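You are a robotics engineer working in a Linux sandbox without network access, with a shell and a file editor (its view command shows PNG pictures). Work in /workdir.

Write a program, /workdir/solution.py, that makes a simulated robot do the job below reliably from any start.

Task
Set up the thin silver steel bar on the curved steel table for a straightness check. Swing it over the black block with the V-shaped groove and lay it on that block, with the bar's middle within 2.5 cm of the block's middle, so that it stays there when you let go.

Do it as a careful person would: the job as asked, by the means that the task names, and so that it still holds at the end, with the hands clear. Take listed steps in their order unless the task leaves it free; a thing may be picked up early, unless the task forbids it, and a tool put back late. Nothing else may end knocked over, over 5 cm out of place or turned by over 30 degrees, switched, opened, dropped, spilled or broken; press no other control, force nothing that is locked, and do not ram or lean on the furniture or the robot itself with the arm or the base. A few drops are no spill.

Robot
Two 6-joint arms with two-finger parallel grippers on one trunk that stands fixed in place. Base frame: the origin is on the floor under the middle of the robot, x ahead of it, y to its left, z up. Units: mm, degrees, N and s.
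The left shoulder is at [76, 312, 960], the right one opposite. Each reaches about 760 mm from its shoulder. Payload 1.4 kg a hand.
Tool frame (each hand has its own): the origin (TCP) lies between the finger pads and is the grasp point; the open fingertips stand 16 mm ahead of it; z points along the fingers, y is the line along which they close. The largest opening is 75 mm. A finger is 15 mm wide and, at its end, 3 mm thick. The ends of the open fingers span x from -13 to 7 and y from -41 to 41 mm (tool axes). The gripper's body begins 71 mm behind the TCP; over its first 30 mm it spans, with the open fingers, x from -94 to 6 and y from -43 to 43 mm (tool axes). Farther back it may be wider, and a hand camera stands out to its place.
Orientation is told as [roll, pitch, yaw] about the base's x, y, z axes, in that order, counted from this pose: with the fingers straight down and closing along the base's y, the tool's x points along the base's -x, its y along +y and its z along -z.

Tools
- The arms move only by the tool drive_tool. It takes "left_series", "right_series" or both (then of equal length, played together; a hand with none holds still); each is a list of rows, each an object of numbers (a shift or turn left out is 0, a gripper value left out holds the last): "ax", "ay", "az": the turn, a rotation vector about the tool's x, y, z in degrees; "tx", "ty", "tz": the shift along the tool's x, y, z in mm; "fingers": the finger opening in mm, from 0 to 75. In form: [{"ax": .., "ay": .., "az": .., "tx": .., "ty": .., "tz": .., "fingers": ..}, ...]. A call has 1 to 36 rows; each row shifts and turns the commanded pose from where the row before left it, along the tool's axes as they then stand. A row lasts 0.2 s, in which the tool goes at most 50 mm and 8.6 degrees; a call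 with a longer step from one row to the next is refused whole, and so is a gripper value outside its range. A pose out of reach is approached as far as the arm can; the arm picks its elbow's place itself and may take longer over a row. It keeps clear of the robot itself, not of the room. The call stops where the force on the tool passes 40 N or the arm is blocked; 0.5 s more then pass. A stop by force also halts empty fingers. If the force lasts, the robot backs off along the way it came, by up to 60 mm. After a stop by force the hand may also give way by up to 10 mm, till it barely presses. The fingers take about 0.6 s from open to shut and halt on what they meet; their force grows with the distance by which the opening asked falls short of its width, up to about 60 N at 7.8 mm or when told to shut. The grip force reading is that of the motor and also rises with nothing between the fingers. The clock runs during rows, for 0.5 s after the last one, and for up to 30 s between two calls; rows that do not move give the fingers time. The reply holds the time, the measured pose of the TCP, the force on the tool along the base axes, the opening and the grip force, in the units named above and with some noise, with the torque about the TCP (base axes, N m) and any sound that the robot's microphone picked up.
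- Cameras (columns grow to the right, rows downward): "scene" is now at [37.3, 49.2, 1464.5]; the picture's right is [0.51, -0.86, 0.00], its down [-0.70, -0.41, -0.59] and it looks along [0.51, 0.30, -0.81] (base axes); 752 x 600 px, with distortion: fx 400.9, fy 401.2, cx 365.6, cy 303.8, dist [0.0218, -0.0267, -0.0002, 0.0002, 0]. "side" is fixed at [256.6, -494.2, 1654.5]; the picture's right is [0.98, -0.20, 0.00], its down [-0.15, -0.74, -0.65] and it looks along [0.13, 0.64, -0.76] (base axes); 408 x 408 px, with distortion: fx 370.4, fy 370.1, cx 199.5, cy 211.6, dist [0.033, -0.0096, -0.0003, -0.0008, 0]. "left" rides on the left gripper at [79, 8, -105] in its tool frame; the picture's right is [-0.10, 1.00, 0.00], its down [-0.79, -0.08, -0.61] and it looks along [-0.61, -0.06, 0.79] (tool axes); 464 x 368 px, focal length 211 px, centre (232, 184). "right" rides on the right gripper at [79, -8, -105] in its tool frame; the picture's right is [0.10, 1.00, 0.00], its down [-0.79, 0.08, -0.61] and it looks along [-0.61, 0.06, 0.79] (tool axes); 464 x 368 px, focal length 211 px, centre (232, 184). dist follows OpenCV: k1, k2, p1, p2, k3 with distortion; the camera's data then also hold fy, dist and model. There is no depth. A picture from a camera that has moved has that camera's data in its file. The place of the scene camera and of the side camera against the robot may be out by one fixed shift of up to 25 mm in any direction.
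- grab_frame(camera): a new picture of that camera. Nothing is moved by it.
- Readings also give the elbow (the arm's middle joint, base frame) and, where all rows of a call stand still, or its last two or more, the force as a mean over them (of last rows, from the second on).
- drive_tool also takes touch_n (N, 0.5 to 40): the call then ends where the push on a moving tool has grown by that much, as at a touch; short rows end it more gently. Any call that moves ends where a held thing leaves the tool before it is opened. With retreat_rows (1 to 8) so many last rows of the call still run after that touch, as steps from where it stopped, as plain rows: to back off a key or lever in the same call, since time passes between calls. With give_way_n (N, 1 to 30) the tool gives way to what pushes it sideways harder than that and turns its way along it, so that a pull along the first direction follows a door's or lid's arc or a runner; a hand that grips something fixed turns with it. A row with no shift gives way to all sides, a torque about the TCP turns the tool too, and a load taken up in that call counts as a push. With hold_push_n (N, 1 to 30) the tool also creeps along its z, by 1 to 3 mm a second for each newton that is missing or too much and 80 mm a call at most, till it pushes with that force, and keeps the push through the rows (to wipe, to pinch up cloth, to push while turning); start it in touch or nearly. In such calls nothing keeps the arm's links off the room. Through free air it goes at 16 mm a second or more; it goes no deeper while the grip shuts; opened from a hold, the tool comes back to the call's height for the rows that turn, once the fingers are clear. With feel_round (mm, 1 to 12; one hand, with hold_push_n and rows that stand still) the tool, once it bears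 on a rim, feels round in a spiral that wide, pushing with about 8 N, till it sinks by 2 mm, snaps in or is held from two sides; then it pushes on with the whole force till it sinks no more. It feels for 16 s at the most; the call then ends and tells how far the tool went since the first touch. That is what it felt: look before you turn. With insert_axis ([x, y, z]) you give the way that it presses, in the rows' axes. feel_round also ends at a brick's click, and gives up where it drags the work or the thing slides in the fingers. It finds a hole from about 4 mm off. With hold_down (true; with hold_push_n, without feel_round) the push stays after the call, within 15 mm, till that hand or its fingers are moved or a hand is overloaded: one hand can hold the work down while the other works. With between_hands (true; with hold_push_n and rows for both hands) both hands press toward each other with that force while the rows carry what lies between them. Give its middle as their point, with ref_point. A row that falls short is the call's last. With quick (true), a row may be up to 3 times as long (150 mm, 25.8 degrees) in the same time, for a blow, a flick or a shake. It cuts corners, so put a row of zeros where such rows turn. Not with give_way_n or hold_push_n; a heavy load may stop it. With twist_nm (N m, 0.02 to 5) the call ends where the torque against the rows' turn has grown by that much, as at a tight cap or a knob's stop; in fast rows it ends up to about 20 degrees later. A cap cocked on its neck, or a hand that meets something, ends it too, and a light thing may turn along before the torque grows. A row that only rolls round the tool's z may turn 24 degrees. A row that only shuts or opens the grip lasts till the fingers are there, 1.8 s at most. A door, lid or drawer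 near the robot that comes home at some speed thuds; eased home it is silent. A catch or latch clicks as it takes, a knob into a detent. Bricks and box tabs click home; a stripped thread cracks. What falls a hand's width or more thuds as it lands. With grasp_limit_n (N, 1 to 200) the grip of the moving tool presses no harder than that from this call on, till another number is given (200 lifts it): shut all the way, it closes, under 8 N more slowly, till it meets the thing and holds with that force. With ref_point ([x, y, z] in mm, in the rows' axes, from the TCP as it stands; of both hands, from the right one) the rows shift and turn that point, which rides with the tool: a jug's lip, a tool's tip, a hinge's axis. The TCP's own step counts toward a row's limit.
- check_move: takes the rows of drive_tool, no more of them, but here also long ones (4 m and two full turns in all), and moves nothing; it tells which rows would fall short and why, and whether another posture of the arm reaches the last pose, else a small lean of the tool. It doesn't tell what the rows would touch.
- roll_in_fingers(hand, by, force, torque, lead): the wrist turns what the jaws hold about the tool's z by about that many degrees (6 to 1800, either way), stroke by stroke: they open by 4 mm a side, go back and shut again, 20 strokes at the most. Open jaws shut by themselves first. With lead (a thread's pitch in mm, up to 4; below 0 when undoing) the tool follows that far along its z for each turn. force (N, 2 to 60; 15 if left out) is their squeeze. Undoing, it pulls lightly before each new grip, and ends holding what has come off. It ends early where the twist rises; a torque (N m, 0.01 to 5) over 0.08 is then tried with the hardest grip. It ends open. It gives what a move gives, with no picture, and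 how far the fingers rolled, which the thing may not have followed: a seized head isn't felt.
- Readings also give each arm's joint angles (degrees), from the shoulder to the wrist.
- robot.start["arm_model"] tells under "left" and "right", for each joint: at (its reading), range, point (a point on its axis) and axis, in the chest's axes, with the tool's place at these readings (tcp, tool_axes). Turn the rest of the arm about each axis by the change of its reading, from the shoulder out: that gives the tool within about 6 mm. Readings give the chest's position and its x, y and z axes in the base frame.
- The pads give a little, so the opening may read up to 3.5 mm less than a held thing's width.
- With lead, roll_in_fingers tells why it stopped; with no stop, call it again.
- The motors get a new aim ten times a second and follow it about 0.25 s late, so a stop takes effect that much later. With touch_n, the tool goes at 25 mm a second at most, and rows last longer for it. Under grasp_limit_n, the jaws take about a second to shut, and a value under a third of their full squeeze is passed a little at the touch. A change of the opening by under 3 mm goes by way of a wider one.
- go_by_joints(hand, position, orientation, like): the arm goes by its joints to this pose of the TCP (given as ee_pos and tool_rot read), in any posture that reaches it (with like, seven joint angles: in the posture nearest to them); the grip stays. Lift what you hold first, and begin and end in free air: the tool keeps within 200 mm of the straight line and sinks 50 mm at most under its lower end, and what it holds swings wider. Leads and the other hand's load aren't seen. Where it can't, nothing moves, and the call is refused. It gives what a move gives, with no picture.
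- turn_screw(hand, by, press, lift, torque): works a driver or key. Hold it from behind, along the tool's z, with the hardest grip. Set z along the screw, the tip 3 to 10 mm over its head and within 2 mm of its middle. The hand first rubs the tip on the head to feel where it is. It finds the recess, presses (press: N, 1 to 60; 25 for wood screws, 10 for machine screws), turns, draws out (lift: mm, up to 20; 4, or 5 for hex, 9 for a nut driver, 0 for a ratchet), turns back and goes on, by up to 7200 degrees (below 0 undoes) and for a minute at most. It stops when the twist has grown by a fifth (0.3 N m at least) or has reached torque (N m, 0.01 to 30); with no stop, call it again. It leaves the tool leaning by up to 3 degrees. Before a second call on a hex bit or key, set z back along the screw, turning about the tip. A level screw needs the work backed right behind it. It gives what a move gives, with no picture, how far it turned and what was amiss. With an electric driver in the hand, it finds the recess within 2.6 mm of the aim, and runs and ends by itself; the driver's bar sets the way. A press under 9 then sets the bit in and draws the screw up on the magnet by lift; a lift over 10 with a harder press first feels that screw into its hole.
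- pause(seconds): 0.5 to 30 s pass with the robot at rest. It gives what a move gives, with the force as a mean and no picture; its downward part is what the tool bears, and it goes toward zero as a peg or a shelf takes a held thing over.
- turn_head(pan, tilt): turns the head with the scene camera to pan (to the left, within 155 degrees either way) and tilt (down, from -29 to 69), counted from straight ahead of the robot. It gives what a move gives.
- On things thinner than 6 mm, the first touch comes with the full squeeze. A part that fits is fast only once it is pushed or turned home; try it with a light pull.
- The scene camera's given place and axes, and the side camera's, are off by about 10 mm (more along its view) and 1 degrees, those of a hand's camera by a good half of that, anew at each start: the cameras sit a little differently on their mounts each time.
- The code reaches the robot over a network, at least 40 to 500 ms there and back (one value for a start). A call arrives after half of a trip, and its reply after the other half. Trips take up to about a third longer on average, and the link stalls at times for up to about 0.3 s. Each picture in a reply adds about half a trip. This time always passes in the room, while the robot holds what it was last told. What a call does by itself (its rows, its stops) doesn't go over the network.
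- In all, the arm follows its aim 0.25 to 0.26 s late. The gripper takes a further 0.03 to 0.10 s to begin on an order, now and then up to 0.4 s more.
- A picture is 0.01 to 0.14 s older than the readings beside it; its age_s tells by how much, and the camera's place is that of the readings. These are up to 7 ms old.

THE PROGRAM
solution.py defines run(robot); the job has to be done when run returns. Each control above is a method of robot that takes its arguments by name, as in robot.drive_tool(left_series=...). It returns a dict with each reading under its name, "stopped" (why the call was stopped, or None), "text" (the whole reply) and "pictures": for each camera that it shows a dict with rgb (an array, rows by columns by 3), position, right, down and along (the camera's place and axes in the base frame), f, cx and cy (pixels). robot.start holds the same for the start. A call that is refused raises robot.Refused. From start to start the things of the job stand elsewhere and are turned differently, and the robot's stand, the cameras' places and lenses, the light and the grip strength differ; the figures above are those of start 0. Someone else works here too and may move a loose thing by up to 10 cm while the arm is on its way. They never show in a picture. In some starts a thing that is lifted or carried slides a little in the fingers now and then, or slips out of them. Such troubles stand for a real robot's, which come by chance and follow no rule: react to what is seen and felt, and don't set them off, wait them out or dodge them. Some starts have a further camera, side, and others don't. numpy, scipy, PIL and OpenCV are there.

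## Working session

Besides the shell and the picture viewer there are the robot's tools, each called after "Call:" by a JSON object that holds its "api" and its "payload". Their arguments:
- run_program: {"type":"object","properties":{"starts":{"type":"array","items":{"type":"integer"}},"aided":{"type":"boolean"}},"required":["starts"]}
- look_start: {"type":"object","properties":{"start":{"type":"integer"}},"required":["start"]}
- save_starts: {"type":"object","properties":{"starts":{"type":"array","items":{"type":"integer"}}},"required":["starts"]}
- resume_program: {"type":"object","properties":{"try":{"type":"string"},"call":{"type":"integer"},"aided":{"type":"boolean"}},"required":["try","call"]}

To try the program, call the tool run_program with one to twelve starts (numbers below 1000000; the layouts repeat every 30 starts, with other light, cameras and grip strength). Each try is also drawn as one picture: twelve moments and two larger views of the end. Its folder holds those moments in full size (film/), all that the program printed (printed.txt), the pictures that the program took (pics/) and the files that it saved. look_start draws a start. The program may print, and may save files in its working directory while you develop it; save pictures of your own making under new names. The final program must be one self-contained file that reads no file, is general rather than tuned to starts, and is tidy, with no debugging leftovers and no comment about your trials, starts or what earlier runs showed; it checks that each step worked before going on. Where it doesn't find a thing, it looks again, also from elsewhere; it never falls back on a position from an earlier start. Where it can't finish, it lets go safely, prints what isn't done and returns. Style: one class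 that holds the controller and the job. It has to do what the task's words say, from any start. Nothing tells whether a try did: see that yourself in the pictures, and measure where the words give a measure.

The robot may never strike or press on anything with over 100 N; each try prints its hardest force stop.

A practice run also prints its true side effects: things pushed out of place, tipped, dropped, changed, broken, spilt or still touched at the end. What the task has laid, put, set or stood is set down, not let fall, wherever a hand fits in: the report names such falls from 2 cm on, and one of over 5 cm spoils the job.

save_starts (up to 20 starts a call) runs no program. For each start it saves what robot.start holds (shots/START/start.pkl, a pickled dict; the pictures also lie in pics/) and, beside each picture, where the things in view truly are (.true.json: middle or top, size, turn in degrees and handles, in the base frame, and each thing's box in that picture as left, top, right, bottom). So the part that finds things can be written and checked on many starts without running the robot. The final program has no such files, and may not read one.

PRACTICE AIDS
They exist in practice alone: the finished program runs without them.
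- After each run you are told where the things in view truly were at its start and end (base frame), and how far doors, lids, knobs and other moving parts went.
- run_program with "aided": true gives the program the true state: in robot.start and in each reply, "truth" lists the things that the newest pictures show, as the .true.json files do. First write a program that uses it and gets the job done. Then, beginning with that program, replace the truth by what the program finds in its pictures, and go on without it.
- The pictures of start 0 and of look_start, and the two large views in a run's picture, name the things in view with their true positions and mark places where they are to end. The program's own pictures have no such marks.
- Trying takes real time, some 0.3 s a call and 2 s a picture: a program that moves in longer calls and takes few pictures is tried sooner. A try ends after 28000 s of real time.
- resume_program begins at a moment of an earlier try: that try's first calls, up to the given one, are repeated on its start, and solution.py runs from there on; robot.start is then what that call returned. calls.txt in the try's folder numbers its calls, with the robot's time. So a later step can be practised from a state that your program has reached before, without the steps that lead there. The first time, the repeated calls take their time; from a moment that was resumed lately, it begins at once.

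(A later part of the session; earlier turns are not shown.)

```bash
cd /workdir && ls -la . dev && wc -l dev/core.py && sed -n 1,420p dev/core.py
```

```text
.:
total 40
drwxr-xr-x  7 agent agent 4096 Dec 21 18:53 .
drwxr-xr-x 22 root  root  4096 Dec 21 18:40 ..
drwxr-xr-x  2 agent agent 4096 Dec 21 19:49 dev
drwxr-xr-x  2 agent agent 4096 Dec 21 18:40 pics
drwxr-xr-x 23 agent agent 4096 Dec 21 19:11 runs
drwxr-xr-x 22 agent agent 4096 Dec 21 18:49 shots
-rw-r--r--  1 agent agent 9201 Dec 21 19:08 solution.py
drwxr-xr-x  3 agent agent 4096 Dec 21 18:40 start0

dev:
total 16356
drwxr-xr-x 2 agent agent    4096 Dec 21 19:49 .
drwxr-xr-x 7 agent agent    4096 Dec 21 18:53 ..
-rw-r--r-- 1 agent agent    9201 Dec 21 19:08 aided.py
-rw-r--r-- 1 agent agent    4434 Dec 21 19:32 barv.py
-rw-r--r-- 1 agent agent    1786 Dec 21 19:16 blockerr.py
-rw-r--r-- 1 agent agent   37380 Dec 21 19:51 core.py
-rw-r--r-- 1 agent agent     968 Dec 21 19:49 draw.py
-rw-r--r-- 1 agent agent    1178 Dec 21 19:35 fing.py
-rw-r--r-- 1 agent agent    2406 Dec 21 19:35 fing2.py
-rw-r--r-- 1 agent agent    2527 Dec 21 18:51 kin.py
-rw-r--r-- 1 agent agent 2895767 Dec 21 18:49 m0.png
-rw-r--r-- 1 agent agent 2878150 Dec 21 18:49 m1.png
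-rw-r--r-- 1 agent agent 3192546 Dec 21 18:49 m2.png
-rw-r--r-- 1 agent agent    1077 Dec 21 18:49 mont.py
-rw-r--r-- 1 agent agent    1886 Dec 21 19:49 off.py
-rw-r--r-- 1 agent agent    1283 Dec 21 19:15 overlay.py
-rw-r--r-- 1 agent agent     495 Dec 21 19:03 plantest.py
-rw-r--r-- 1 agent agent    1188 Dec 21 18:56 pnp.py
-rw-r--r-- 1 agent agent     538 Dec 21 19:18 scenes.py
-rw-r--r-- 1 agent agent     456 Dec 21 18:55 sheet.py
-rw-r--r-- 1 agent agent    1858 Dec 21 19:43 t1.py
-rw-r--r-- 1 agent agent     895 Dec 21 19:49 t2.py
-rw-r--r-- 1 agent agent    2436 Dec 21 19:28 t_hand.py
-rw-r--r-- 1 agent agent    2597 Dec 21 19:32 t_held.py
-rw-r--r-- 1 agent agent    1426 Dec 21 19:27 t_scene.py
-rw-r--r-- 1 agent agent     698 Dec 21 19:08 tags.py
-rw-r--r-- 1 agent agent 4765065 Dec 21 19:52 v.png
-rw-r--r-- 1 agent agent 2856385 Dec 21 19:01 v0.png
-rw-r--r-- 1 agent agent    3240 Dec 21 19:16 vis.py
-rw-r--r-- 1 agent agent     663 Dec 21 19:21 zoom.py
750 dev/core.py
"""Lays the steel bar in the groove of the vee block, with the left arm.

Both things are found by matching their outlines in the pictures: roughly with the scene camera,
then closely with the hand camera, which steers every approach. Lengths are in mm, angles in degrees.
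"""
from collections import namedtuple
from functools import partial
from itertools import product
from types import SimpleNamespace

import cv2
import numpy as np
from scipy.spatial.transform import Rotation

Pose = namedtuple("Pose", "point frame score", defaults=[0.0])

UP = np.array([0.0, 0.0, 1.0])
TOOL_DOWN = np.diag([-1.0, 1.0, -1.0])
PINCH = np.array([0.0, 0.0, 8.0])  # where the bar sits between the pads, in tool axes
TABLE = Pose(np.array([520.0, 200.0, 945.0]), np.eye(3))  # middle of the area that is searched
BAR_HEIGHT = 8.0  # of its axis over the table
SEAT_HEIGHT = 35.0  # of the bar's axis over the table when it lies in the groove
SOCKET_BIAS = 4.0  # the socket end is the heavy one, so it is laid a little nearer to the block
ALLOWED_OFFSET = 20.0
BAR_SEEN, BLOCK_SEEN = 0.42, 0.42  # least match scores
BLURS = (8, 5, 3, 2, 1.4, 1)
ATTEMPTS = 10

# How far a pose may be missed: along, across, up, roll, pitch, yaw.
LOOSE = (2, 2, 0.5, 10, 6, 6)
AT_BAR = (0.5, 0.5, 0.5, 5, 1, 1)
AT_BLOCK = (2, 0.5, 0.5, 12, 3, 2)


def unit(vectors):
    return vectors / (np.linalg.norm(vectors, axis=-1, keepdims=True) + 1e-9)


def turn(vector):
    return cv2.Rodrigues(np.radians(np.asarray(vector, float)))[0]


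def turn_vector(matrix):
    return Rotation.from_matrix(matrix).as_rotvec(degrees=True)


def frame_along(direction):
    """Axes with x along the direction and y level."""
    ahead, left = unit(direction), unit(np.cross(UP, direction))
    return np.column_stack([ahead, left, np.cross(ahead, left)])


def level_frame(direction):
    return frame_along(direction * [1, 1, 0])


def leaning_tool(direction, lean):
    """Tool axes that straddle a bar of this direction, the fingers leaning forward along it."""
    return frame_along(direction) @ turn([0, -lean, 0]) @ TOOL_DOWN


def soft(value, scale):
    return value / (np.abs(value) + scale)


def block_edges():
    """Points on the block's edges, with the normals of the upright face and the other face there."""
    edges = []
    for x, y in product((-1, 1), repeat=2):
        end = (x, 0, 0)
        edges += [((30 * x, 0, 0), (30 * x, 45 * y, 0), end, -UP, 4),
                  ((30 * x, 45 * y, 48), (30 * x, 35 * y, 48), end, UP, 2),
                  ((30 * x, 35 * y, 48), (30 * x, 3 * y, 30), end, (0, -0.49 * y, 0.87), 5),
                  ((30 * x, 45 * y, 0), (30 * x, 45 * y, 15), end, (0, y, 0), 2),
                  ((30 * x, 45 * y, 26), (30 * x, 45 * y, 48), end, (0, y, 0), 3),
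                  ((0, 45 * y, 48), (30 * x, 45 * y, 48), (0, y, 0), UP, 4),
                  ((0, 45 * y, 0), (30 * x, 45 * y, 0), (0, y, 0), -UP, 3)]
    rows = [(np.add(a, np.subtract(b, a) * (k + 0.5) / count) - SEAT_HEIGHT * UP, upright, other)
            for a, b, upright, other, count in edges for k in range(count)]
    return np.float32(rows).transpose(1, 0, 2)


def finger_edges(gap):
    """Points and directions of the fingers' outline as the hand camera sees it, in tool axes."""
    lines = [((4.8, 2.5, 15), (6, 6.8, -13)), ((6, 6.8, -13), (6, 21.3, -48)), ((4.8, 0.6, 16), (4.8, 1.8, 16)),
             ((3.9, 0, 15), (-8, 0, 14.6)), ((-8, 0, 14.6), (-43.7, 0, -40))]
    rows = []
    for line, side in product(lines, (-1, 1)):
        a, b = (np.array(line) + [0, gap / 2, 0]) * [1, side, 1]
        rows += [(a + (b - a) * (k + 0.5) / 6, b - a) for k in range(6)]
    return np.float32(rows).transpose(1, 0, 2)


class Job:
    def __init__(self, robot):
        self.robot = robot
        self.reading = robot.start
        self.random = np.random.default_rng(0)
        self.edges = block_edges()

        model = robot.start["arm_model"]["left"]
        chest = np.array(robot.start["chest position"])
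        self.joints = [k for k, (low, high) in enumerate(model["range"]) if high > low]
        self.rest_angles, limits, pivots, self.axes = (
            np.array(model[key], float)[self.joints] for key in ("at", "range", "point", "axis"))
        self.pivots = pivots + chest
        self.rest = Pose(np.array(model["tcp"]) + chest, np.array(model["tool_axes"]).T)
        # The margins keep the elbow well bent and the wrist off its end stop.
        self.low = limits[:, 0] + [8, 8, 38, 6, 10, 8]
        self.high = limits[:, 1] - [8, 8, 15, 13, 10, 8]

        self.camera_shift = None  # of the hand camera from its given place, in tool axes
        self.arm_tilt = np.zeros(3)  # true tool axes against the read ones, in the arm's plane
        self.block = None  # x runs along the groove, the origin is the bar's seat
        self.bar = None  # x points to the socket end
        self.held = None  # the bar in tool axes, from the pinch
        self.set_down = None  # where the hand took the bar from
        self.missed = []  # grasp points that gave no hold

    # ---- Pictures ----

    def view(self, camera="left"):
        """Takes a picture and prepares the maps that the matching needs."""
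        picture = self.robot.grab_frame(camera=camera)["pictures"][camera]
        view = SimpleNamespace(
            focal=picture["f"], centre=np.float32([picture["cx"], picture["cy"]]) - 0.5,
            point=np.array(picture["position"]),
            frame=np.column_stack([picture["right"], picture["down"], picture["along"]]))
        rgb = picture["rgb"].astype(np.float32)
        if "dist" in picture:
            lens = np.array([[view.focal, 0, view.centre[0]], [0, view.focal, view.centre[1]], [0, 0, 1]])
            rgb = cv2.undistort(rgb, lens, np.array(picture["dist"]))
        shade = np.log(rgb.mean(2) + 12)
        view.shade = {blur: cv2.GaussianBlur(shade, (0, 0), 0.6 * blur) for blur in BLURS}
        view.slope = {}
        for blur in BLURS:
            smooth = cv2.GaussianBlur(shade, (0, 0), blur) * (0.31 * blur)
            view.slope[blur] = np.dstack([cv2.Sobel(smooth, -1, 1, 0), cv2.Sobel(smooth, -1, 0, 1)])
        colour = np.log(cv2.GaussianBlur(rgb, (0, 0), 1.2) + 25)
        view.tint = np.clip(4 * (np.ptp(colour, axis=2) - 0.28), 0, 1)
        detail = soft((view.slope[1] ** 2).sum(2), 0.01)
        view.clutter = np.maximum(cv2.GaussianBlur(detail, (0, 0), 1.5), view.tint)
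        if camera == "left":
            self.correct_hand_view(view)
        return view

    def correct_hand_view(self, view):
        """Places the hand camera by the fingertips in its picture and by the arm's known tilt."""
        pinch, tool, _ = self.hand()
        tilt = self.tilt_at(pinch)
        view.point, view.frame = pinch + tilt @ (view.point - pinch), tilt @ view.frame
        if self.camera_shift is None:
            nominal = Pose(pinch - tool @ PINCH, tool)
            fingers = self.fit(view, self.finger_score, nominal, (8, 5, 8, 0, 0, 0), 3, count=3000)
            if fingers.score < 0.4:
                return
            self.camera_shift = (nominal.point - fingers.point) @ tool
        view.point = view.point + tool @ self.camera_shift

    @staticmethod
    def pixels(view, points):
        return view.focal * points[..., :2] / np.maximum(points[..., 2:], 10) + view.centre

    @staticmethod
    def sample(image, pixels):
        return cv2.remap(image, pixels.astype(np.float32), None, cv2.INTER_LINEAR)

    def edge(self, view, pixels, normal, blur):
        """The strength of the picture's slope at these pixels, and its cosine to the normal."""
        slope = self.sample(view.slope[blur], pixels)
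        strength = np.hypot(slope[..., 0], slope[..., 1]) + 1e-6
        return strength, (slope[..., 0] * normal[..., 0] + slope[..., 1] * normal[..., 1]) / strength

    # ---- Match scores, for many poses at once, given in the camera's axes ----

    def finger_score(self, view, point, frame, blur):
        places, directions = (part @ frame[0].T for part in finger_edges(self.gap()))
        places = places + point[:, None]
        normal = unit(np.cross(places, directions)[..., :2])
        strength, cosine = self.edge(view, self.pixels(view, places), normal, blur)
        return (cosine ** 4 * soft(strength, 0.15)).mean(1)

    def block_score(self, view, point, frame, blur):
        """Visible edges must show; the upright faces must be the darker side of theirs."""
        places, upright, other = self.edges
        to_camera = frame.transpose(0, 2, 1)
        eye = -(point[:, None] @ frame) - places
        sees_upright, sees_other = (eye * upright).sum(2) > 0, (eye * other).sum(2) > 0
        corner = other[:, 2] == 0
        seen = np.where(corner, sees_upright ^ sees_other, sees_upright | sees_other)
        dark = sees_upright | corner
        places = places @ to_camera + point[:, None]
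        line = np.cross(places, np.cross(upright, other) @ to_camera)
        outward = np.sign((np.where(sees_upright[..., None], other, upright) @ to_camera * line).sum(2))
        strength, cosine = self.edge(view, self.pixels(view, places), unit(line[..., :2]), blur)
        match = np.where(dark, (outward * cosine) ** 3 * soft(strength, 0.15),
                         0.7 * np.abs(cosine) ** 3 * soft(strength, 0.06))
        return (match * seen).sum(1) / np.maximum(seen.sum(1), 1)

    def bar_score(self, view, point, frame, blur, plain=0.0, hidden_row=np.inf):
        """The bar is an uncoloured rod with a bright streak, a square end and a socket.

        plain weighs how bare its surroundings must be; from hidden_row on the fingers cover its sides.
        """
        stations = np.float32(np.r_[np.linspace(-72, 72, 24), -96, -87, 87, 96])
        radius = np.float32(np.interp(stations, [42, 51], [5.4, 9]))[:, None]
        ahead = frame[:, None, :, 0]
        side = unit(np.cross(point[:, None], ahead))
        facing = np.cross(side, ahead)
        axis = point[:, None] + stations[:, None] * ahead
        across = unit(side[..., :2])
        lengthwise = across[..., ::-1] * np.float32([1, -1])

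        def surface(sideways, outward):
            return self.pixels(view, axis + radius * (sideways * side + outward * facing))

        def side_edge(pixels):
            strength, cosine = self.edge(view, pixels, across, blur)
            return np.square(cosine * cosine) * soft(strength, 0.08)

        def cross_edge(pixels):
            strength, cosine = self.edge(view, pixels, lengthwise, blur)
            return (cosine * cosine * soft(strength, 0.1)).mean(1)

        def spot(station, outward, sideways=(0,)):
            offset = np.float32(sideways)[:, None] * side + station * ahead + outward * facing
            return self.pixels(view, point[:, None] + offset)

        shade = partial(self.sample, view.shade[blur])
        margin = across * (1 + 2 * blur)
        top = surface(0, 1)
        outline = (side_edge(surface(1, 0)) + side_edge(surface(-1, 0))) / 2
        halo = np.minimum(side_edge(surface(1.5, 0) + margin), side_edge(surface(-1.5, 0) - margin))
        core = np.max([shade(surface(sideways, 0.9)) for sideways in (-0.35, 0, 0.35)], 0)
        flanks = shade(surface(0.8, 0.5)), shade(surface(-0.8, 0.5))
        streak = soft(core - 0.7 * np.maximum(*flanks) - 0.3 * np.minimum(*flanks), 0.2)
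        streak[:, :2] = np.maximum(streak, outline)[:, :2]
        rod = 0.55 * outline + 0.45 * streak
        hidden = top[..., 1] > hidden_row
        body = (np.where(hidden, 0.25 + 0.15 * streak, rod - 0.3 * halo) - self.sample(view.tint, top))[:, :24]
        beyond = np.maximum(rod * ~hidden, 0)[:, 24:].mean(1)
        nearness = 1 / np.maximum(axis[:, :24, 2], 20)

        glint = shade(spot(57, 8, (-2, 0, 2))).max(1) - shade(spot(75, 13, (-2, 0, 2))).max(1)
        ends = (1 + hidden[:, 23]) * soft(glint, 0.6) - 2 * cross_edge(top[:, 3:18])
        for station, size in (-75, 5), (-62, 5), (75, 8):
            ends += cross_edge(spot(station, size, (-size / 2, 0, size / 2)))
        for station, size in (-75, 5), (75, 8):
            face_seen = station * ((point[:, None] * ahead).sum(2)[:, 0] + station) < 0
            ends += 0.5 * face_seen * cross_edge(spot(station, -size, (-size / 2, 0, size / 2)))

        score = (0.75 * (body * nearness).sum(1) / nearness.sum(1) + 0.25 * body.reshape(-1, 6, 4).mean(2).min(1)
                 + 0.1 * ends - 0.5 * beyond)
        if plain:
            left, right = (self.pixels(view, axis[:, ::2] + 24 * k * side) + 3 * k * across for k in (1, -1))
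            clutter = self.sample(view.clutter, left) + self.sample(view.clutter, right)
            score -= 0.3 * plain * (clutter + soft((shade(left) - shade(right)) ** 2, 0.25)).mean(1)
        return score

    # ---- Finding things ----

    def fit(self, view, score, guess, spread, first_blur, count=12000, trials=None):
        """The pose that scores best within about twice the spread (x, y, z, roll, pitch, yaw) of the guess."""
        spread = np.array(spread, float)

        def place(offsets):
            turns = Rotation.from_euler("xyz", offsets[:, 3:], degrees=True).as_matrix()
            return guess.point + offsets[:, :3] @ guess.frame.T, guess.frame @ turns

        def rate(offsets, blur):
            point, frame = place(offsets)
            match = score(view, np.float32((point - view.point) @ view.frame), np.float32(view.frame.T @ frame), blur)
            return match - 0.01 * ((offsets / (spread + 1e-6)) ** 2).sum(1)

        if trials is None:
            trials = self.random.uniform(-2, 2, (count, 6)) * spread
        blurs = [blur for blur in BLURS if blur <= first_blur] + [1] * 4
        for blur, keep, reach in zip(blurs, np.geomspace(300, 12, len(blurs)), np.geomspace(0.9, 0.1, len(blurs))):
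            scores = np.concatenate([rate(part, blur) for part in np.array_split(trials, len(trials) // 4000 + 1)])
            best = trials[np.argsort(-scores)[:int(keep)]]
            parent, one, another = best[self.random.integers(len(best), size=(3, 600 + 12 * len(best)))]
            jitter = self.random.normal(size=parent.shape) * np.minimum(spread, reach * (1 + blur))
            jitter[::2] = 0.3 * jitter[::2] + 0.5 * (one - another)[::2]
            trials = np.vstack([best, parent + jitter])
        point, frame = place(best[:1])
        return Pose(point[0], frame[0], scores.max())

    def streak_trials(self, view, middle, spread, count=20000):
        """Bar poses, as offsets from the middle, laid along the bright streaks of the picture."""
        ridges, angles = [], []
        for blur in (2, 5):
            xx, yy, xy = (cv2.Sobel(view.shade[blur], -1, *order) * 0.09 * blur ** 2
                          for order in ((2, 0), (0, 2), (1, 1)))
            uneven = np.hypot((xx - yy) / 2, xy)
            ridges.append(np.minimum(uneven - (xx + yy) / 2, 2 * uneven) * (1 - view.tint))
            angles.append(np.arctan2(2 * xy, xx - yy) / 2)
        pixels = np.indices(view.tint.shape)[::-1].reshape(2, -1).T
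        angle = np.where(ridges[0] > ridges[1], *angles).ravel()

        def on_plane(pixels, height):
            rays = np.c_[(pixels - view.centre) / view.focal, np.ones(len(pixels))] @ view.frame.T
            reach = (middle[2] + height - view.point[2]) / np.minimum(rays[:, 2], -1e-3)
            return view.point + rays * reach[:, None] - middle

        inside = (np.abs(on_plane(pixels, 0))[:, :2] < 2 * np.array(spread[:2]) + 40).all(1)
        weight = np.clip(np.maximum(*ridges).ravel() - 0.01, 0, 0.12).astype(float) ** 2 * inside + 1e-12
        chosen = self.random.choice(len(weight), count, p=weight / weight.sum())
        height, pitch = self.random.uniform(-2, 2, (2, count)) * [[spread[2]], [spread[4]]]
        point = on_plane(pixels[chosen], height)
        further = on_plane(pixels[chosen] + np.c_[np.cos(angle[chosen]), np.sin(angle[chosen])], height)
        ahead = unit(further - point) * self.random.choice([-1, 1], (count, 1))
        point += ahead * self.random.uniform(-65, 65, (count, 1))
        return np.c_[point, np.zeros(count), pitch, np.degrees(np.arctan2(ahead[:, 1], ahead[:, 0]))]

    def search_bar(self, view, middle, spread, plain):
        """The bar anywhere around the middle, turned any way, or None."""
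        bar = self.fit(view, partial(self.bar_score, plain=plain), Pose(middle, np.eye(3)), spread, 1.4,
                       trials=self.streak_trials(view, middle, spread))
        return bar if bar.score > BAR_SEEN else None

    def see_block(self, view, guess, wide):
        """Looks for the block near the guess, then, if wide, all around it; keeps what it finds."""
        block = self.fit(view, self.block_score, guess, (15, 15, 15, 5, 5, 6), 5)
        if wide and block.score < BLOCK_SEEN + 0.1:
            around = self.fit(view, self.block_score, guess, (75, 75, 18, 4, 4, 50), 8, count=60000)
            block = max(block, around, key=lambda pose: pose.score)
        if block.score < BLOCK_SEEN:
            return False
        self.block = block
        return True

    def see_held_bar(self, view, slide):
        """Measures anew how the bar sits in the fingers."""
        pinch, tool, _ = self.hand()
        tips = self.pixels(view, (pinch + tool @ [5, 0, 8] - view.point) @ view.frame)
        bar = self.fit(view, partial(self.bar_score, hidden_row=tips[1] - 3), self.carried(),
                       (slide, 1.2, 2, 0, 3.5, 0.7), 2)
        if bar.score > BAR_SEEN:
            self.hold(bar)

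    def overviews(self):
        """Pictures of the whole table, from ever other places."""
        pan, tilt = self.robot.start["head pan, tilt"]
        yield self.view("scene")
        if "side" in self.robot.start["pictures"]:
            yield self.view("side")
        if self.held is None:
            self.park()
        for swing, nod in (0, -8), (-25, 0), (25, 0):
            self.reading = self.robot.turn_head(pan=pan + swing, tilt=tilt + nod)
            view = self.view("scene")
            self.reading = self.robot.turn_head(pan=pan, tilt=tilt)
            yield view

    def find_block(self):
        """Finds the block from afar and measures it with the hand camera."""
        seat = TABLE._replace(point=TABLE.point + SEAT_HEIGHT * UP)
        for view in self.overviews():
            guess = self.fit(view, self.block_score, seat, (130, 240, 15, 0, 0, 50), 3, count=70000)
            if guess.score > BLOCK_SEEN:
                self.look_at(guess.point)
                if self.see_block(self.view(), guess, wide=True):
                    self.learn_tilt()
                    return True
        return False

    def learn_tilt(self):
        """The block stands level, so the tilt at which it is seen is the error of the arm's readings."""
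        pinch = self.hand().point
        righting = turn(np.degrees(np.cross(self.block.frame[:, 2], UP)))
        self.arm_tilt = turn_vector(righting @ self.tilt_at(pinch)) @ self.arm_plane(pinch)
        self.block = Pose(pinch + righting @ (self.block.point - pinch), righting @ self.block.frame)

    def bar_places(self):
        """Where to look for the bar, the likeliest place first."""
        table = TABLE.point + BAR_HEIGHT * UP
        if self.bar is not None:
            yield self.bar.point
        for view in self.overviews():
            bar = self.search_bar(view, table, (140, 240, 15, 0, 0, 400), plain=1)
            if bar is not None:
                yield bar.point
        for step in (0, 0, 0), (-100, 120, 0), (-100, -120, 0):
            yield self.block.point + step
        for step in (0, 0, 0), (-40, 200, 0):
            yield table + step

    def find_bar(self):
        """Finds the bar with the hand camera, on the table or else resting on the block."""
        for place in self.bar_places():
            place = np.r_[place[:2], self.block.point[2] - SEAT_HEIGHT + BAR_HEIGHT]
            self.look_at(place)
            view = self.view()
            bars = [self.search_bar(view, place, (100, 100, 15, 0, 3, 400), plain=0.5)]
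            if np.linalg.norm(place - self.block.point) < 200:
                self.see_block(view, self.block, wide=False)
                if self.set_down is not None:
                    bars.append(self.search_bar(view, self.block.point, (45, 45, 12, 0, 12, 400), plain=0.2))
            if any(bars):
                self.bar = max(filter(None, bars), key=lambda pose: pose.score)
                return True
        return False

    # ---- The arm ----

    def gap(self):
        return self.reading["left_finger_gap"]

    def angles(self):
        return np.array(self.reading["left_joint angles"])[self.joints]

    def arm_plane(self, point):
        return level_frame(point - self.pivots[0])

    def tilt_at(self, point):
        return turn(self.arm_plane(point) @ self.arm_tilt)

    def read_hand(self):
        tool = Rotation.from_euler("xyz", self.reading["left_tool_rot"], degrees=True).as_matrix() @ TOOL_DOWN
        return Pose(np.array(self.reading["left_ee_pos"]) + tool @ PINCH, tool)
```

```bash
cd /workdir && sed -n 420,750p dev/core.py
```

```text
        return Pose(np.array(self.reading["left_ee_pos"]) + tool @ PINCH, tool)

    def hand(self):
        """The pinch point, and the tool's axes put right by the arm's tilt."""
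        pinch, tool, _ = self.read_hand()
        return Pose(pinch, self.tilt_at(pinch) @ tool)

    def forward(self, angles):
        """The pinch point and tool axes at these joint angles, and each joint's pivot and axis."""
        frame, shift, pivots, axes = np.eye(3), np.zeros(3), [], []
        for pivot, axis, change in zip(self.pivots, self.axes, angles - self.rest_angles):
            pivots.append(frame @ pivot + shift)
            axes.append(frame @ axis)
            frame = frame @ turn(axis * change)
            shift = pivots[-1] - frame @ pivot
        tool = frame @ self.rest.frame
        return frame @ self.rest.point + shift + tool @ PINCH, tool, np.array(pivots), np.array(axes)

    def solve(self, point, tool, slack, angles=None):
        """Joint angles that come nearest to a read pose, and the squared miss in units of the slack."""
        heading = level_frame(np.cross(tool[:, 1], UP))
        if angles is None:
            outward = self.arm_plane(point)
            ahead = heading[:, 0] @ outward
            bearing, yaw = np.degrees(np.arctan2([outward[1, 0], ahead[1]], [outward[0, 0], ahead[0]]))
            angles = np.array([-bearing, 30, 70, 60, 90, yaw])
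        angles = np.clip(angles, self.low, self.high)
        for _ in range(40):
            pinch, frame, pivots, axes = self.forward(angles)
            miss = np.r_[(point - pinch) @ heading, turn_vector(tool @ frame.T) @ heading] / slack
            effect = np.hstack([np.radians(np.cross(axes, pinch - pivots)) @ heading, axes @ heading]) / slack
            for _ in range(4):
                step = np.linalg.solve(effect @ effect.T + 0.002 * np.eye(6), effect @ miss)
                stuck = ((angles <= self.low) & (step < 0)) | ((angles >= self.high) & (step > 0))
                if not stuck.any():
                    break
                effect[stuck] = 0
            if np.abs(step).max() < 0.05:
                break
            angles = np.clip(angles + step * min(1, 12 / np.abs(step).max()), self.low, self.high)
        return angles, miss @ miss

    def drive(self, rows, **options):
        """Plays the rows and tells whether they ran to their end."""
        for first in range(0, len(rows), 36):
            self.reading = self.robot.drive_tool(left_series=rows[first:first + 36], **options)
            if self.held is not None and self.gap() < 4:
                self.bar, self.held = self.carried(), None
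                return False
            if self.reading["stopped"]:
                return False
        return True

    def path(self, goal, pace):
        """Rows that take the pinch straight to where it is at the goal's joint angles."""
        begin, (pinch, tool, _) = self.angles(), self.read_hand()
        origin, way = pinch, self.forward(goal)[0] - pinch
        count = int(max(np.linalg.norm(way) / pace, np.abs(goal - begin).max() / 5, 1)) + 1
        rows = []
        for share in np.arange(1, count + 1) / count:
            angles = begin + share * (goal - begin)
            angles, _ = self.solve(origin + share * way, self.forward(angles)[1], (0.3, 0.3, 0.3, 5, 5, 2), angles)
            next_pinch, next_tool = self.forward(angles)[:2]
            shift = (next_pinch - pinch - (next_tool - tool) @ PINCH) @ tool
            twist = turn_vector(tool.T @ next_tool)
            parts = int(max(np.linalg.norm(shift) / 45, np.linalg.norm(twist) / 8)) + 1
            for part in range(parts):
                values = np.r_[shift @ turn(twist * part / parts), twist] / parts
                rows.append(dict(zip(("tx", "ty", "tz", "ax", "ay", "az"), values.tolist())))
            pinch, tool = next_pinch, next_tool
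        return rows

    def move(self, point, tool, slack=LOOSE, pace=20, tolerance=12):
        """Brings the pinch to the point, making up for sag; False if it was stopped or lost the bar."""
        tool = self.tilt_at(point).T @ tool
        holding = self.held is not None
        for _ in range(3):
            goal = min((self.solve(point, tool, slack, start) for start in (self.angles(), None)),
                       key=lambda solution: round(solution[1]))[0]
            arrived = self.drive(self.path(goal, pace) + [{}] * 3)
            if holding and self.held is None:
                return False
            if arrived and np.linalg.norm(self.forward(goal)[0] - self.hand().point) < tolerance:
                break
            if goal[3] > max(self.angles()[3] + 4, 65):
                self.high[3] = max(self.angles()[3] - 2, 65)
        return arrived

    def press(self, depth):
        """Sinks gently until something bears the hand; False if nothing does within the depth."""
        lowest = self.hand().point[2] - depth
        while True:
            pinch, tool, _ = self.hand()
            if pinch[2] < lowest or not self.drive([{}] * 8, hold_push_n=2, insert_axis=(-tool[2]).tolist()):
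                return False
            if pinch[2] - self.hand().point[2] < 3:
                return True

    def set_fingers(self, opening):
        self.drive([{"fingers": opening}])

    def rise(self, height=60):
        """Lifts the hand straight up to this height over the bar's seat, if it is lower."""
        pinch, tool, _ = self.hand()
        seat = TABLE.point[2] + SEAT_HEIGHT if self.block is None else self.block.point[2]
        lack = seat + height - pinch[2]
        return lack < 10 or self.move(pinch + lack * UP, tool, (1, 1, 0.5, 10, 4, 3), pace=15, tolerance=15)

    def look_at(self, point, swing=0):
        """Holds the hand camera over the point, looking outward from the robot."""
        self.rise()
        if self.held is None and self.gap() < 70:
            self.set_fingers(75)
        ahead = turn(swing * UP) @ self.arm_plane(point)[:, 0]
        self.move(point - 70 * ahead + 115 * UP, leaning_tool(ahead, 22), (8, 4, 1, 10, 6, 6), tolerance=30)

    def park(self):
        self.rise()
        point = self.rest.point + 50 * UP
        self.move(point, leaning_tool(self.arm_plane(point)[:, 0], 20), tolerance=30)

    # ---- The job ----

    def hold(self, bar):
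        pinch, tool, _ = self.hand()
        ahead = unit(bar.frame[:, 0] @ tool * [1, 0, 1])
        self.held = Pose((bar.point - pinch) @ tool * [1, 0, 1],
                         np.column_stack([ahead, [0, 1, 0], np.cross(ahead, [0, 1, 0])]))

    def carried(self):
        pinch, tool, _ = self.hand()
        return Pose(pinch + tool @ self.held.point, tool @ self.held.frame)

    def intrusion(self, pinch, tool, opening):
        """How deep the fingers, the gripper's body or the hand camera would reach into the block."""
        half = opening / 2
        parts = [(79, 8, -113, 27)] + [(x, side * y, z, size) for side in (-1, 1) for x, y, z, size in (
            (-2, half + 2, 0, 9), (-6, half + 4, -22, 13), (-12, half + 12, -55, 20), (-15, 35, -90, 24))]
        parts = np.array(parts, float)
        x, y, z = np.abs((pinch + parts[:, :3] @ tool.T - self.block.point) @ self.block.frame + SEAT_HEIGHT * UP).T
        outside = np.maximum([x - 30, y - 45, z - np.interp(y, [3, 35], [30, 48])], 0)
        return max((parts[:, 3] - np.linalg.norm(outside, axis=0)).max(), 0)

    def strain(self, point, tool, slack):
        return self.solve(point, self.tilt_at(point).T @ tool, slack)[1]

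    def plan_grasp(self):
        """The way, lean, place and opening at which the bar is best taken and then laid, or None."""
        plans = []
        groove = level_frame(self.block.frame[:, 0])[:, 0]
        for way, lean, station in product((1, -1), (10, 18, 25, 30, 34, 38), (6, -6, 18, -18, 30, -30)):
            point, tool = self.bar.point + station * self.bar.frame[:, 0], self.grasp_tool(way, lean)
            cost = ((lean - 25) / (9 if lean > 25 else 15)) ** 2 + ((station - 6) / 16) ** 2
            cost += sum(20 for missed in self.missed if np.linalg.norm(point - missed) < 15)
            crowding, opening = min((self.intrusion(point, tool, opening) ** 2 / 4 + (42 - opening) / 6, opening)
                                    for opening in (42, 28))
            plans.append((cost + crowding, way, lean, station, opening, point, tool))
        best, least = None, np.inf
        for cost, way, lean, station, opening, point, tool in sorted(plans, key=lambda plan: plan[0]):
            if cost > least:
                break
            strain = self.strain(point, tool, AT_BAR)
            cost += strain + min(self.strain(self.block.point + (station + SOCKET_BIAS * -1) * way * ahead + 15 * UP,
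                                             leaning_tool(ahead, lean), AT_BLOCK) for ahead in (groove, -groove))
            if strain < 100 and cost < least:
                best, least = (way, lean, station, opening), cost
        return best

    def is_raised(self):
        """Whether the bar rests on the block rather than on the table."""
        offset = self.bar.point - self.block.point
        return np.linalg.norm(offset) < 110 and offset[2] > BAR_HEIGHT - SEAT_HEIGHT + 12

    def grasp_tool(self, way, lean):
        return leaning_tool(way * self.bar.frame[:, 0] * [1, 1, self.is_raised()], lean)

    def follow_bar(self):
        """Measures the bar anew from close by; False if it is no longer where it was."""
        before = self.bar._replace(frame=frame_along(self.bar.frame[:, 0] * [1, 1, self.is_raised()]))
        bar = self.fit(self.view(), self.bar_score, before, (16, 9, 9, 0, 3, 4), 2, count=20000)
        if bar.score < BAR_SEEN:
            return False
        self.bar = bar
        return np.linalg.norm(bar.point - before.point) < 35

    def pick(self, way, lean, station, opening):
        """Closes in on the bar, looking at it after each step, takes it and lifts it."""
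        def grasp_point():
            return self.bar.point + station * self.bar.frame[:, 0]

        self.set_fingers(opening)
        for back, up in (30, 75), (15, 42), (0, 24), (0, 22), (0, 22):
            tool = self.grasp_tool(way, lean)
            point = grasp_point() + level_frame(way * self.bar.frame[:, 0]) @ [-back, 0, up]
            if not self.move(point, tool, LOOSE if back else AT_BAR) or not self.follow_bar():
                return False
            along, across, _ = (grasp_point() - self.hand().point) @ frame_along(self.bar.frame[:, 0])
            if not back and abs(along) < 9 and abs(across) < opening / 9:
                break
        if self.is_raised():
            down = self.move(grasp_point() - 2 * UP, tool, AT_BAR, pace=6, tolerance=5)
        else:
            down = self.press(60)
            if down and abs(self.hand().frame[2, 1]) > 0.1:
                self.set_fingers(20)
                down = self.press(20)
        if down:
            self.set_fingers(0)
        if not down or not 6 < self.gap() < 14:
            self.missed.append(grasp_point())
            self.set_fingers(opening)
            return False
        self.set_down = self.hand()
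        self.hold(self.bar._replace(point=self.set_down.point + self.bar.frame[:, 0] * (
            (self.bar.point - self.set_down.point) @ self.bar.frame[:, 0])))
        self.see_held_bar(self.view(), slide=10)
        self.rise()
        return self.held is not None

    def lay_pose(self, way, back, up):
        """The hand's pose that has the held bar along the groove, back and up from its seat."""
        groove = self.block.frame[:, 0] * np.sign(self.block.frame[:, 0] @ way)
        ahead = self.held.frame[:, 0]
        socket_way = -np.sign(ahead[0])
        tool = leaning_tool(groove, np.degrees(np.arcsin(socket_way * ahead[2])))
        return self.block.point - (back + socket_way * SOCKET_BIAS) * groove + up * UP - tool @ self.held.point, tool

    def lay_error(self):
        """The held bar's place against its seat: toward the socket, across and up."""
        bar = self.carried()
        seat = frame_along(self.block.frame[:, 0] * np.sign(self.block.frame[:, 0] @ bar.frame[:, 0]))
        return (bar.point - self.block.point) @ seat + [SOCKET_BIAS, 0, 0]

    def follow_block(self):
        """Measures the block and the held bar anew; False if the block is no longer where it was."""
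        before, view = self.block.point, self.view()
        self.see_held_bar(view, slide=8)
        return self.see_block(view, self.block, wide=False) and np.linalg.norm(self.block.point - before) < 35

    def seat_bar(self):
        """Swings the bar over the block and lowers it into the groove; True once it rests there."""
        groove = self.block.frame[:, 0]
        way = min((groove, -groove), key=lambda way: self.strain(*self.lay_pose(way, 0, 15), AT_BLOCK)
                  + 0.3 * way @ self.hand().frame[:, 0])
        for back, up in (30, 60), (0, 28), (0, 22), (0, 22):
            if not self.move(*self.lay_pose(way, back, up), AT_BLOCK) or not self.follow_block():
                return False
            along, across, _ = self.lay_error()
            if not back and abs(along) < 5 and abs(across) < 4:
                break
        if not self.press(50) or not self.follow_block():
            return False
        return (np.abs(self.lay_error()) < [10, 10, 15]).all()

    def let_go(self):
        self.bar, self.held = self.carried(), None
        self.set_fingers(26)
        self.rise()

    def lay(self):
        """Lays the held bar on the block; True if it was let go there."""
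        for _ in range(5):
            if self.seat_bar():
                self.let_go()
                return True
            if self.held is None or not self.rise():
                break
            if not self.see_block(self.view(), self.block, wide=False) and not self.find_block():
                break
            if self.held is None:
                break
        self.put_back()
        return False

    def put_back(self):
        """Sets a bar that is still held down where it came from."""
        pinch, tool, _ = self.set_down
        for up in (75, 20):
            if self.held is not None and self.rise():
                self.move(pinch + up * UP, tool, AT_BAR)
        if self.held is not None:
            self.press(60)
        if self.held is not None:
            self.let_go()

    def bar_is_laid(self):
        """Whether the bar is seen lying in the groove, near enough to the block's middle."""
        for swing in (0, 35):
            self.look_at(self.block.point - 25 * UP, swing)
            view = self.view()
            if not self.see_block(view, self.block, wide=True):
                continue
            bar = max((self.fit(view, self.bar_score, self.block._replace(frame=self.block.frame @ turn(yaw * UP)),
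                                (25, 1.5, 2, 0, 1.5, 1), 2, count=4000) for yaw in (0, 180)),
                      key=lambda pose: pose.score)
            if bar.score > BAR_SEEN and np.linalg.norm(bar.point - self.block.point) < ALLOWED_OFFSET:
                return True
        return False

    def work(self):
        """Does the job; returns what kept it from that, or None."""
        if not self.find_block():
            return "the block was not found"
        for _ in range(ATTEMPTS):
            if not self.find_bar():
                return "the bar was not found"
            if self.set_down is not None and self.is_raised() and self.bar_is_laid():
                return None
            plan = self.plan_grasp()
            if plan is None:
                return "the bar is out of reach"
            if self.pick(*plan) and self.lay() and self.bar_is_laid():
                return None
        return "it could not be taken and laid in %d attempts" % ATTEMPTS

    def run(self):
        try:
            trouble = self.work()
        except self.robot.Refused as refusal:
            trouble = "the robot refused a call: %s" % refusal
        try:
            if self.held is not None:
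                self.put_back()
            self.park()
        except self.robot.Refused as refusal:
            print("The hand is not parked: %s" % refusal)
        print("The bar lies on the block." if trouble is None else "The bar is not laid on the block: %s." % trouble)


def run(robot):
    Job(robot).run()
```

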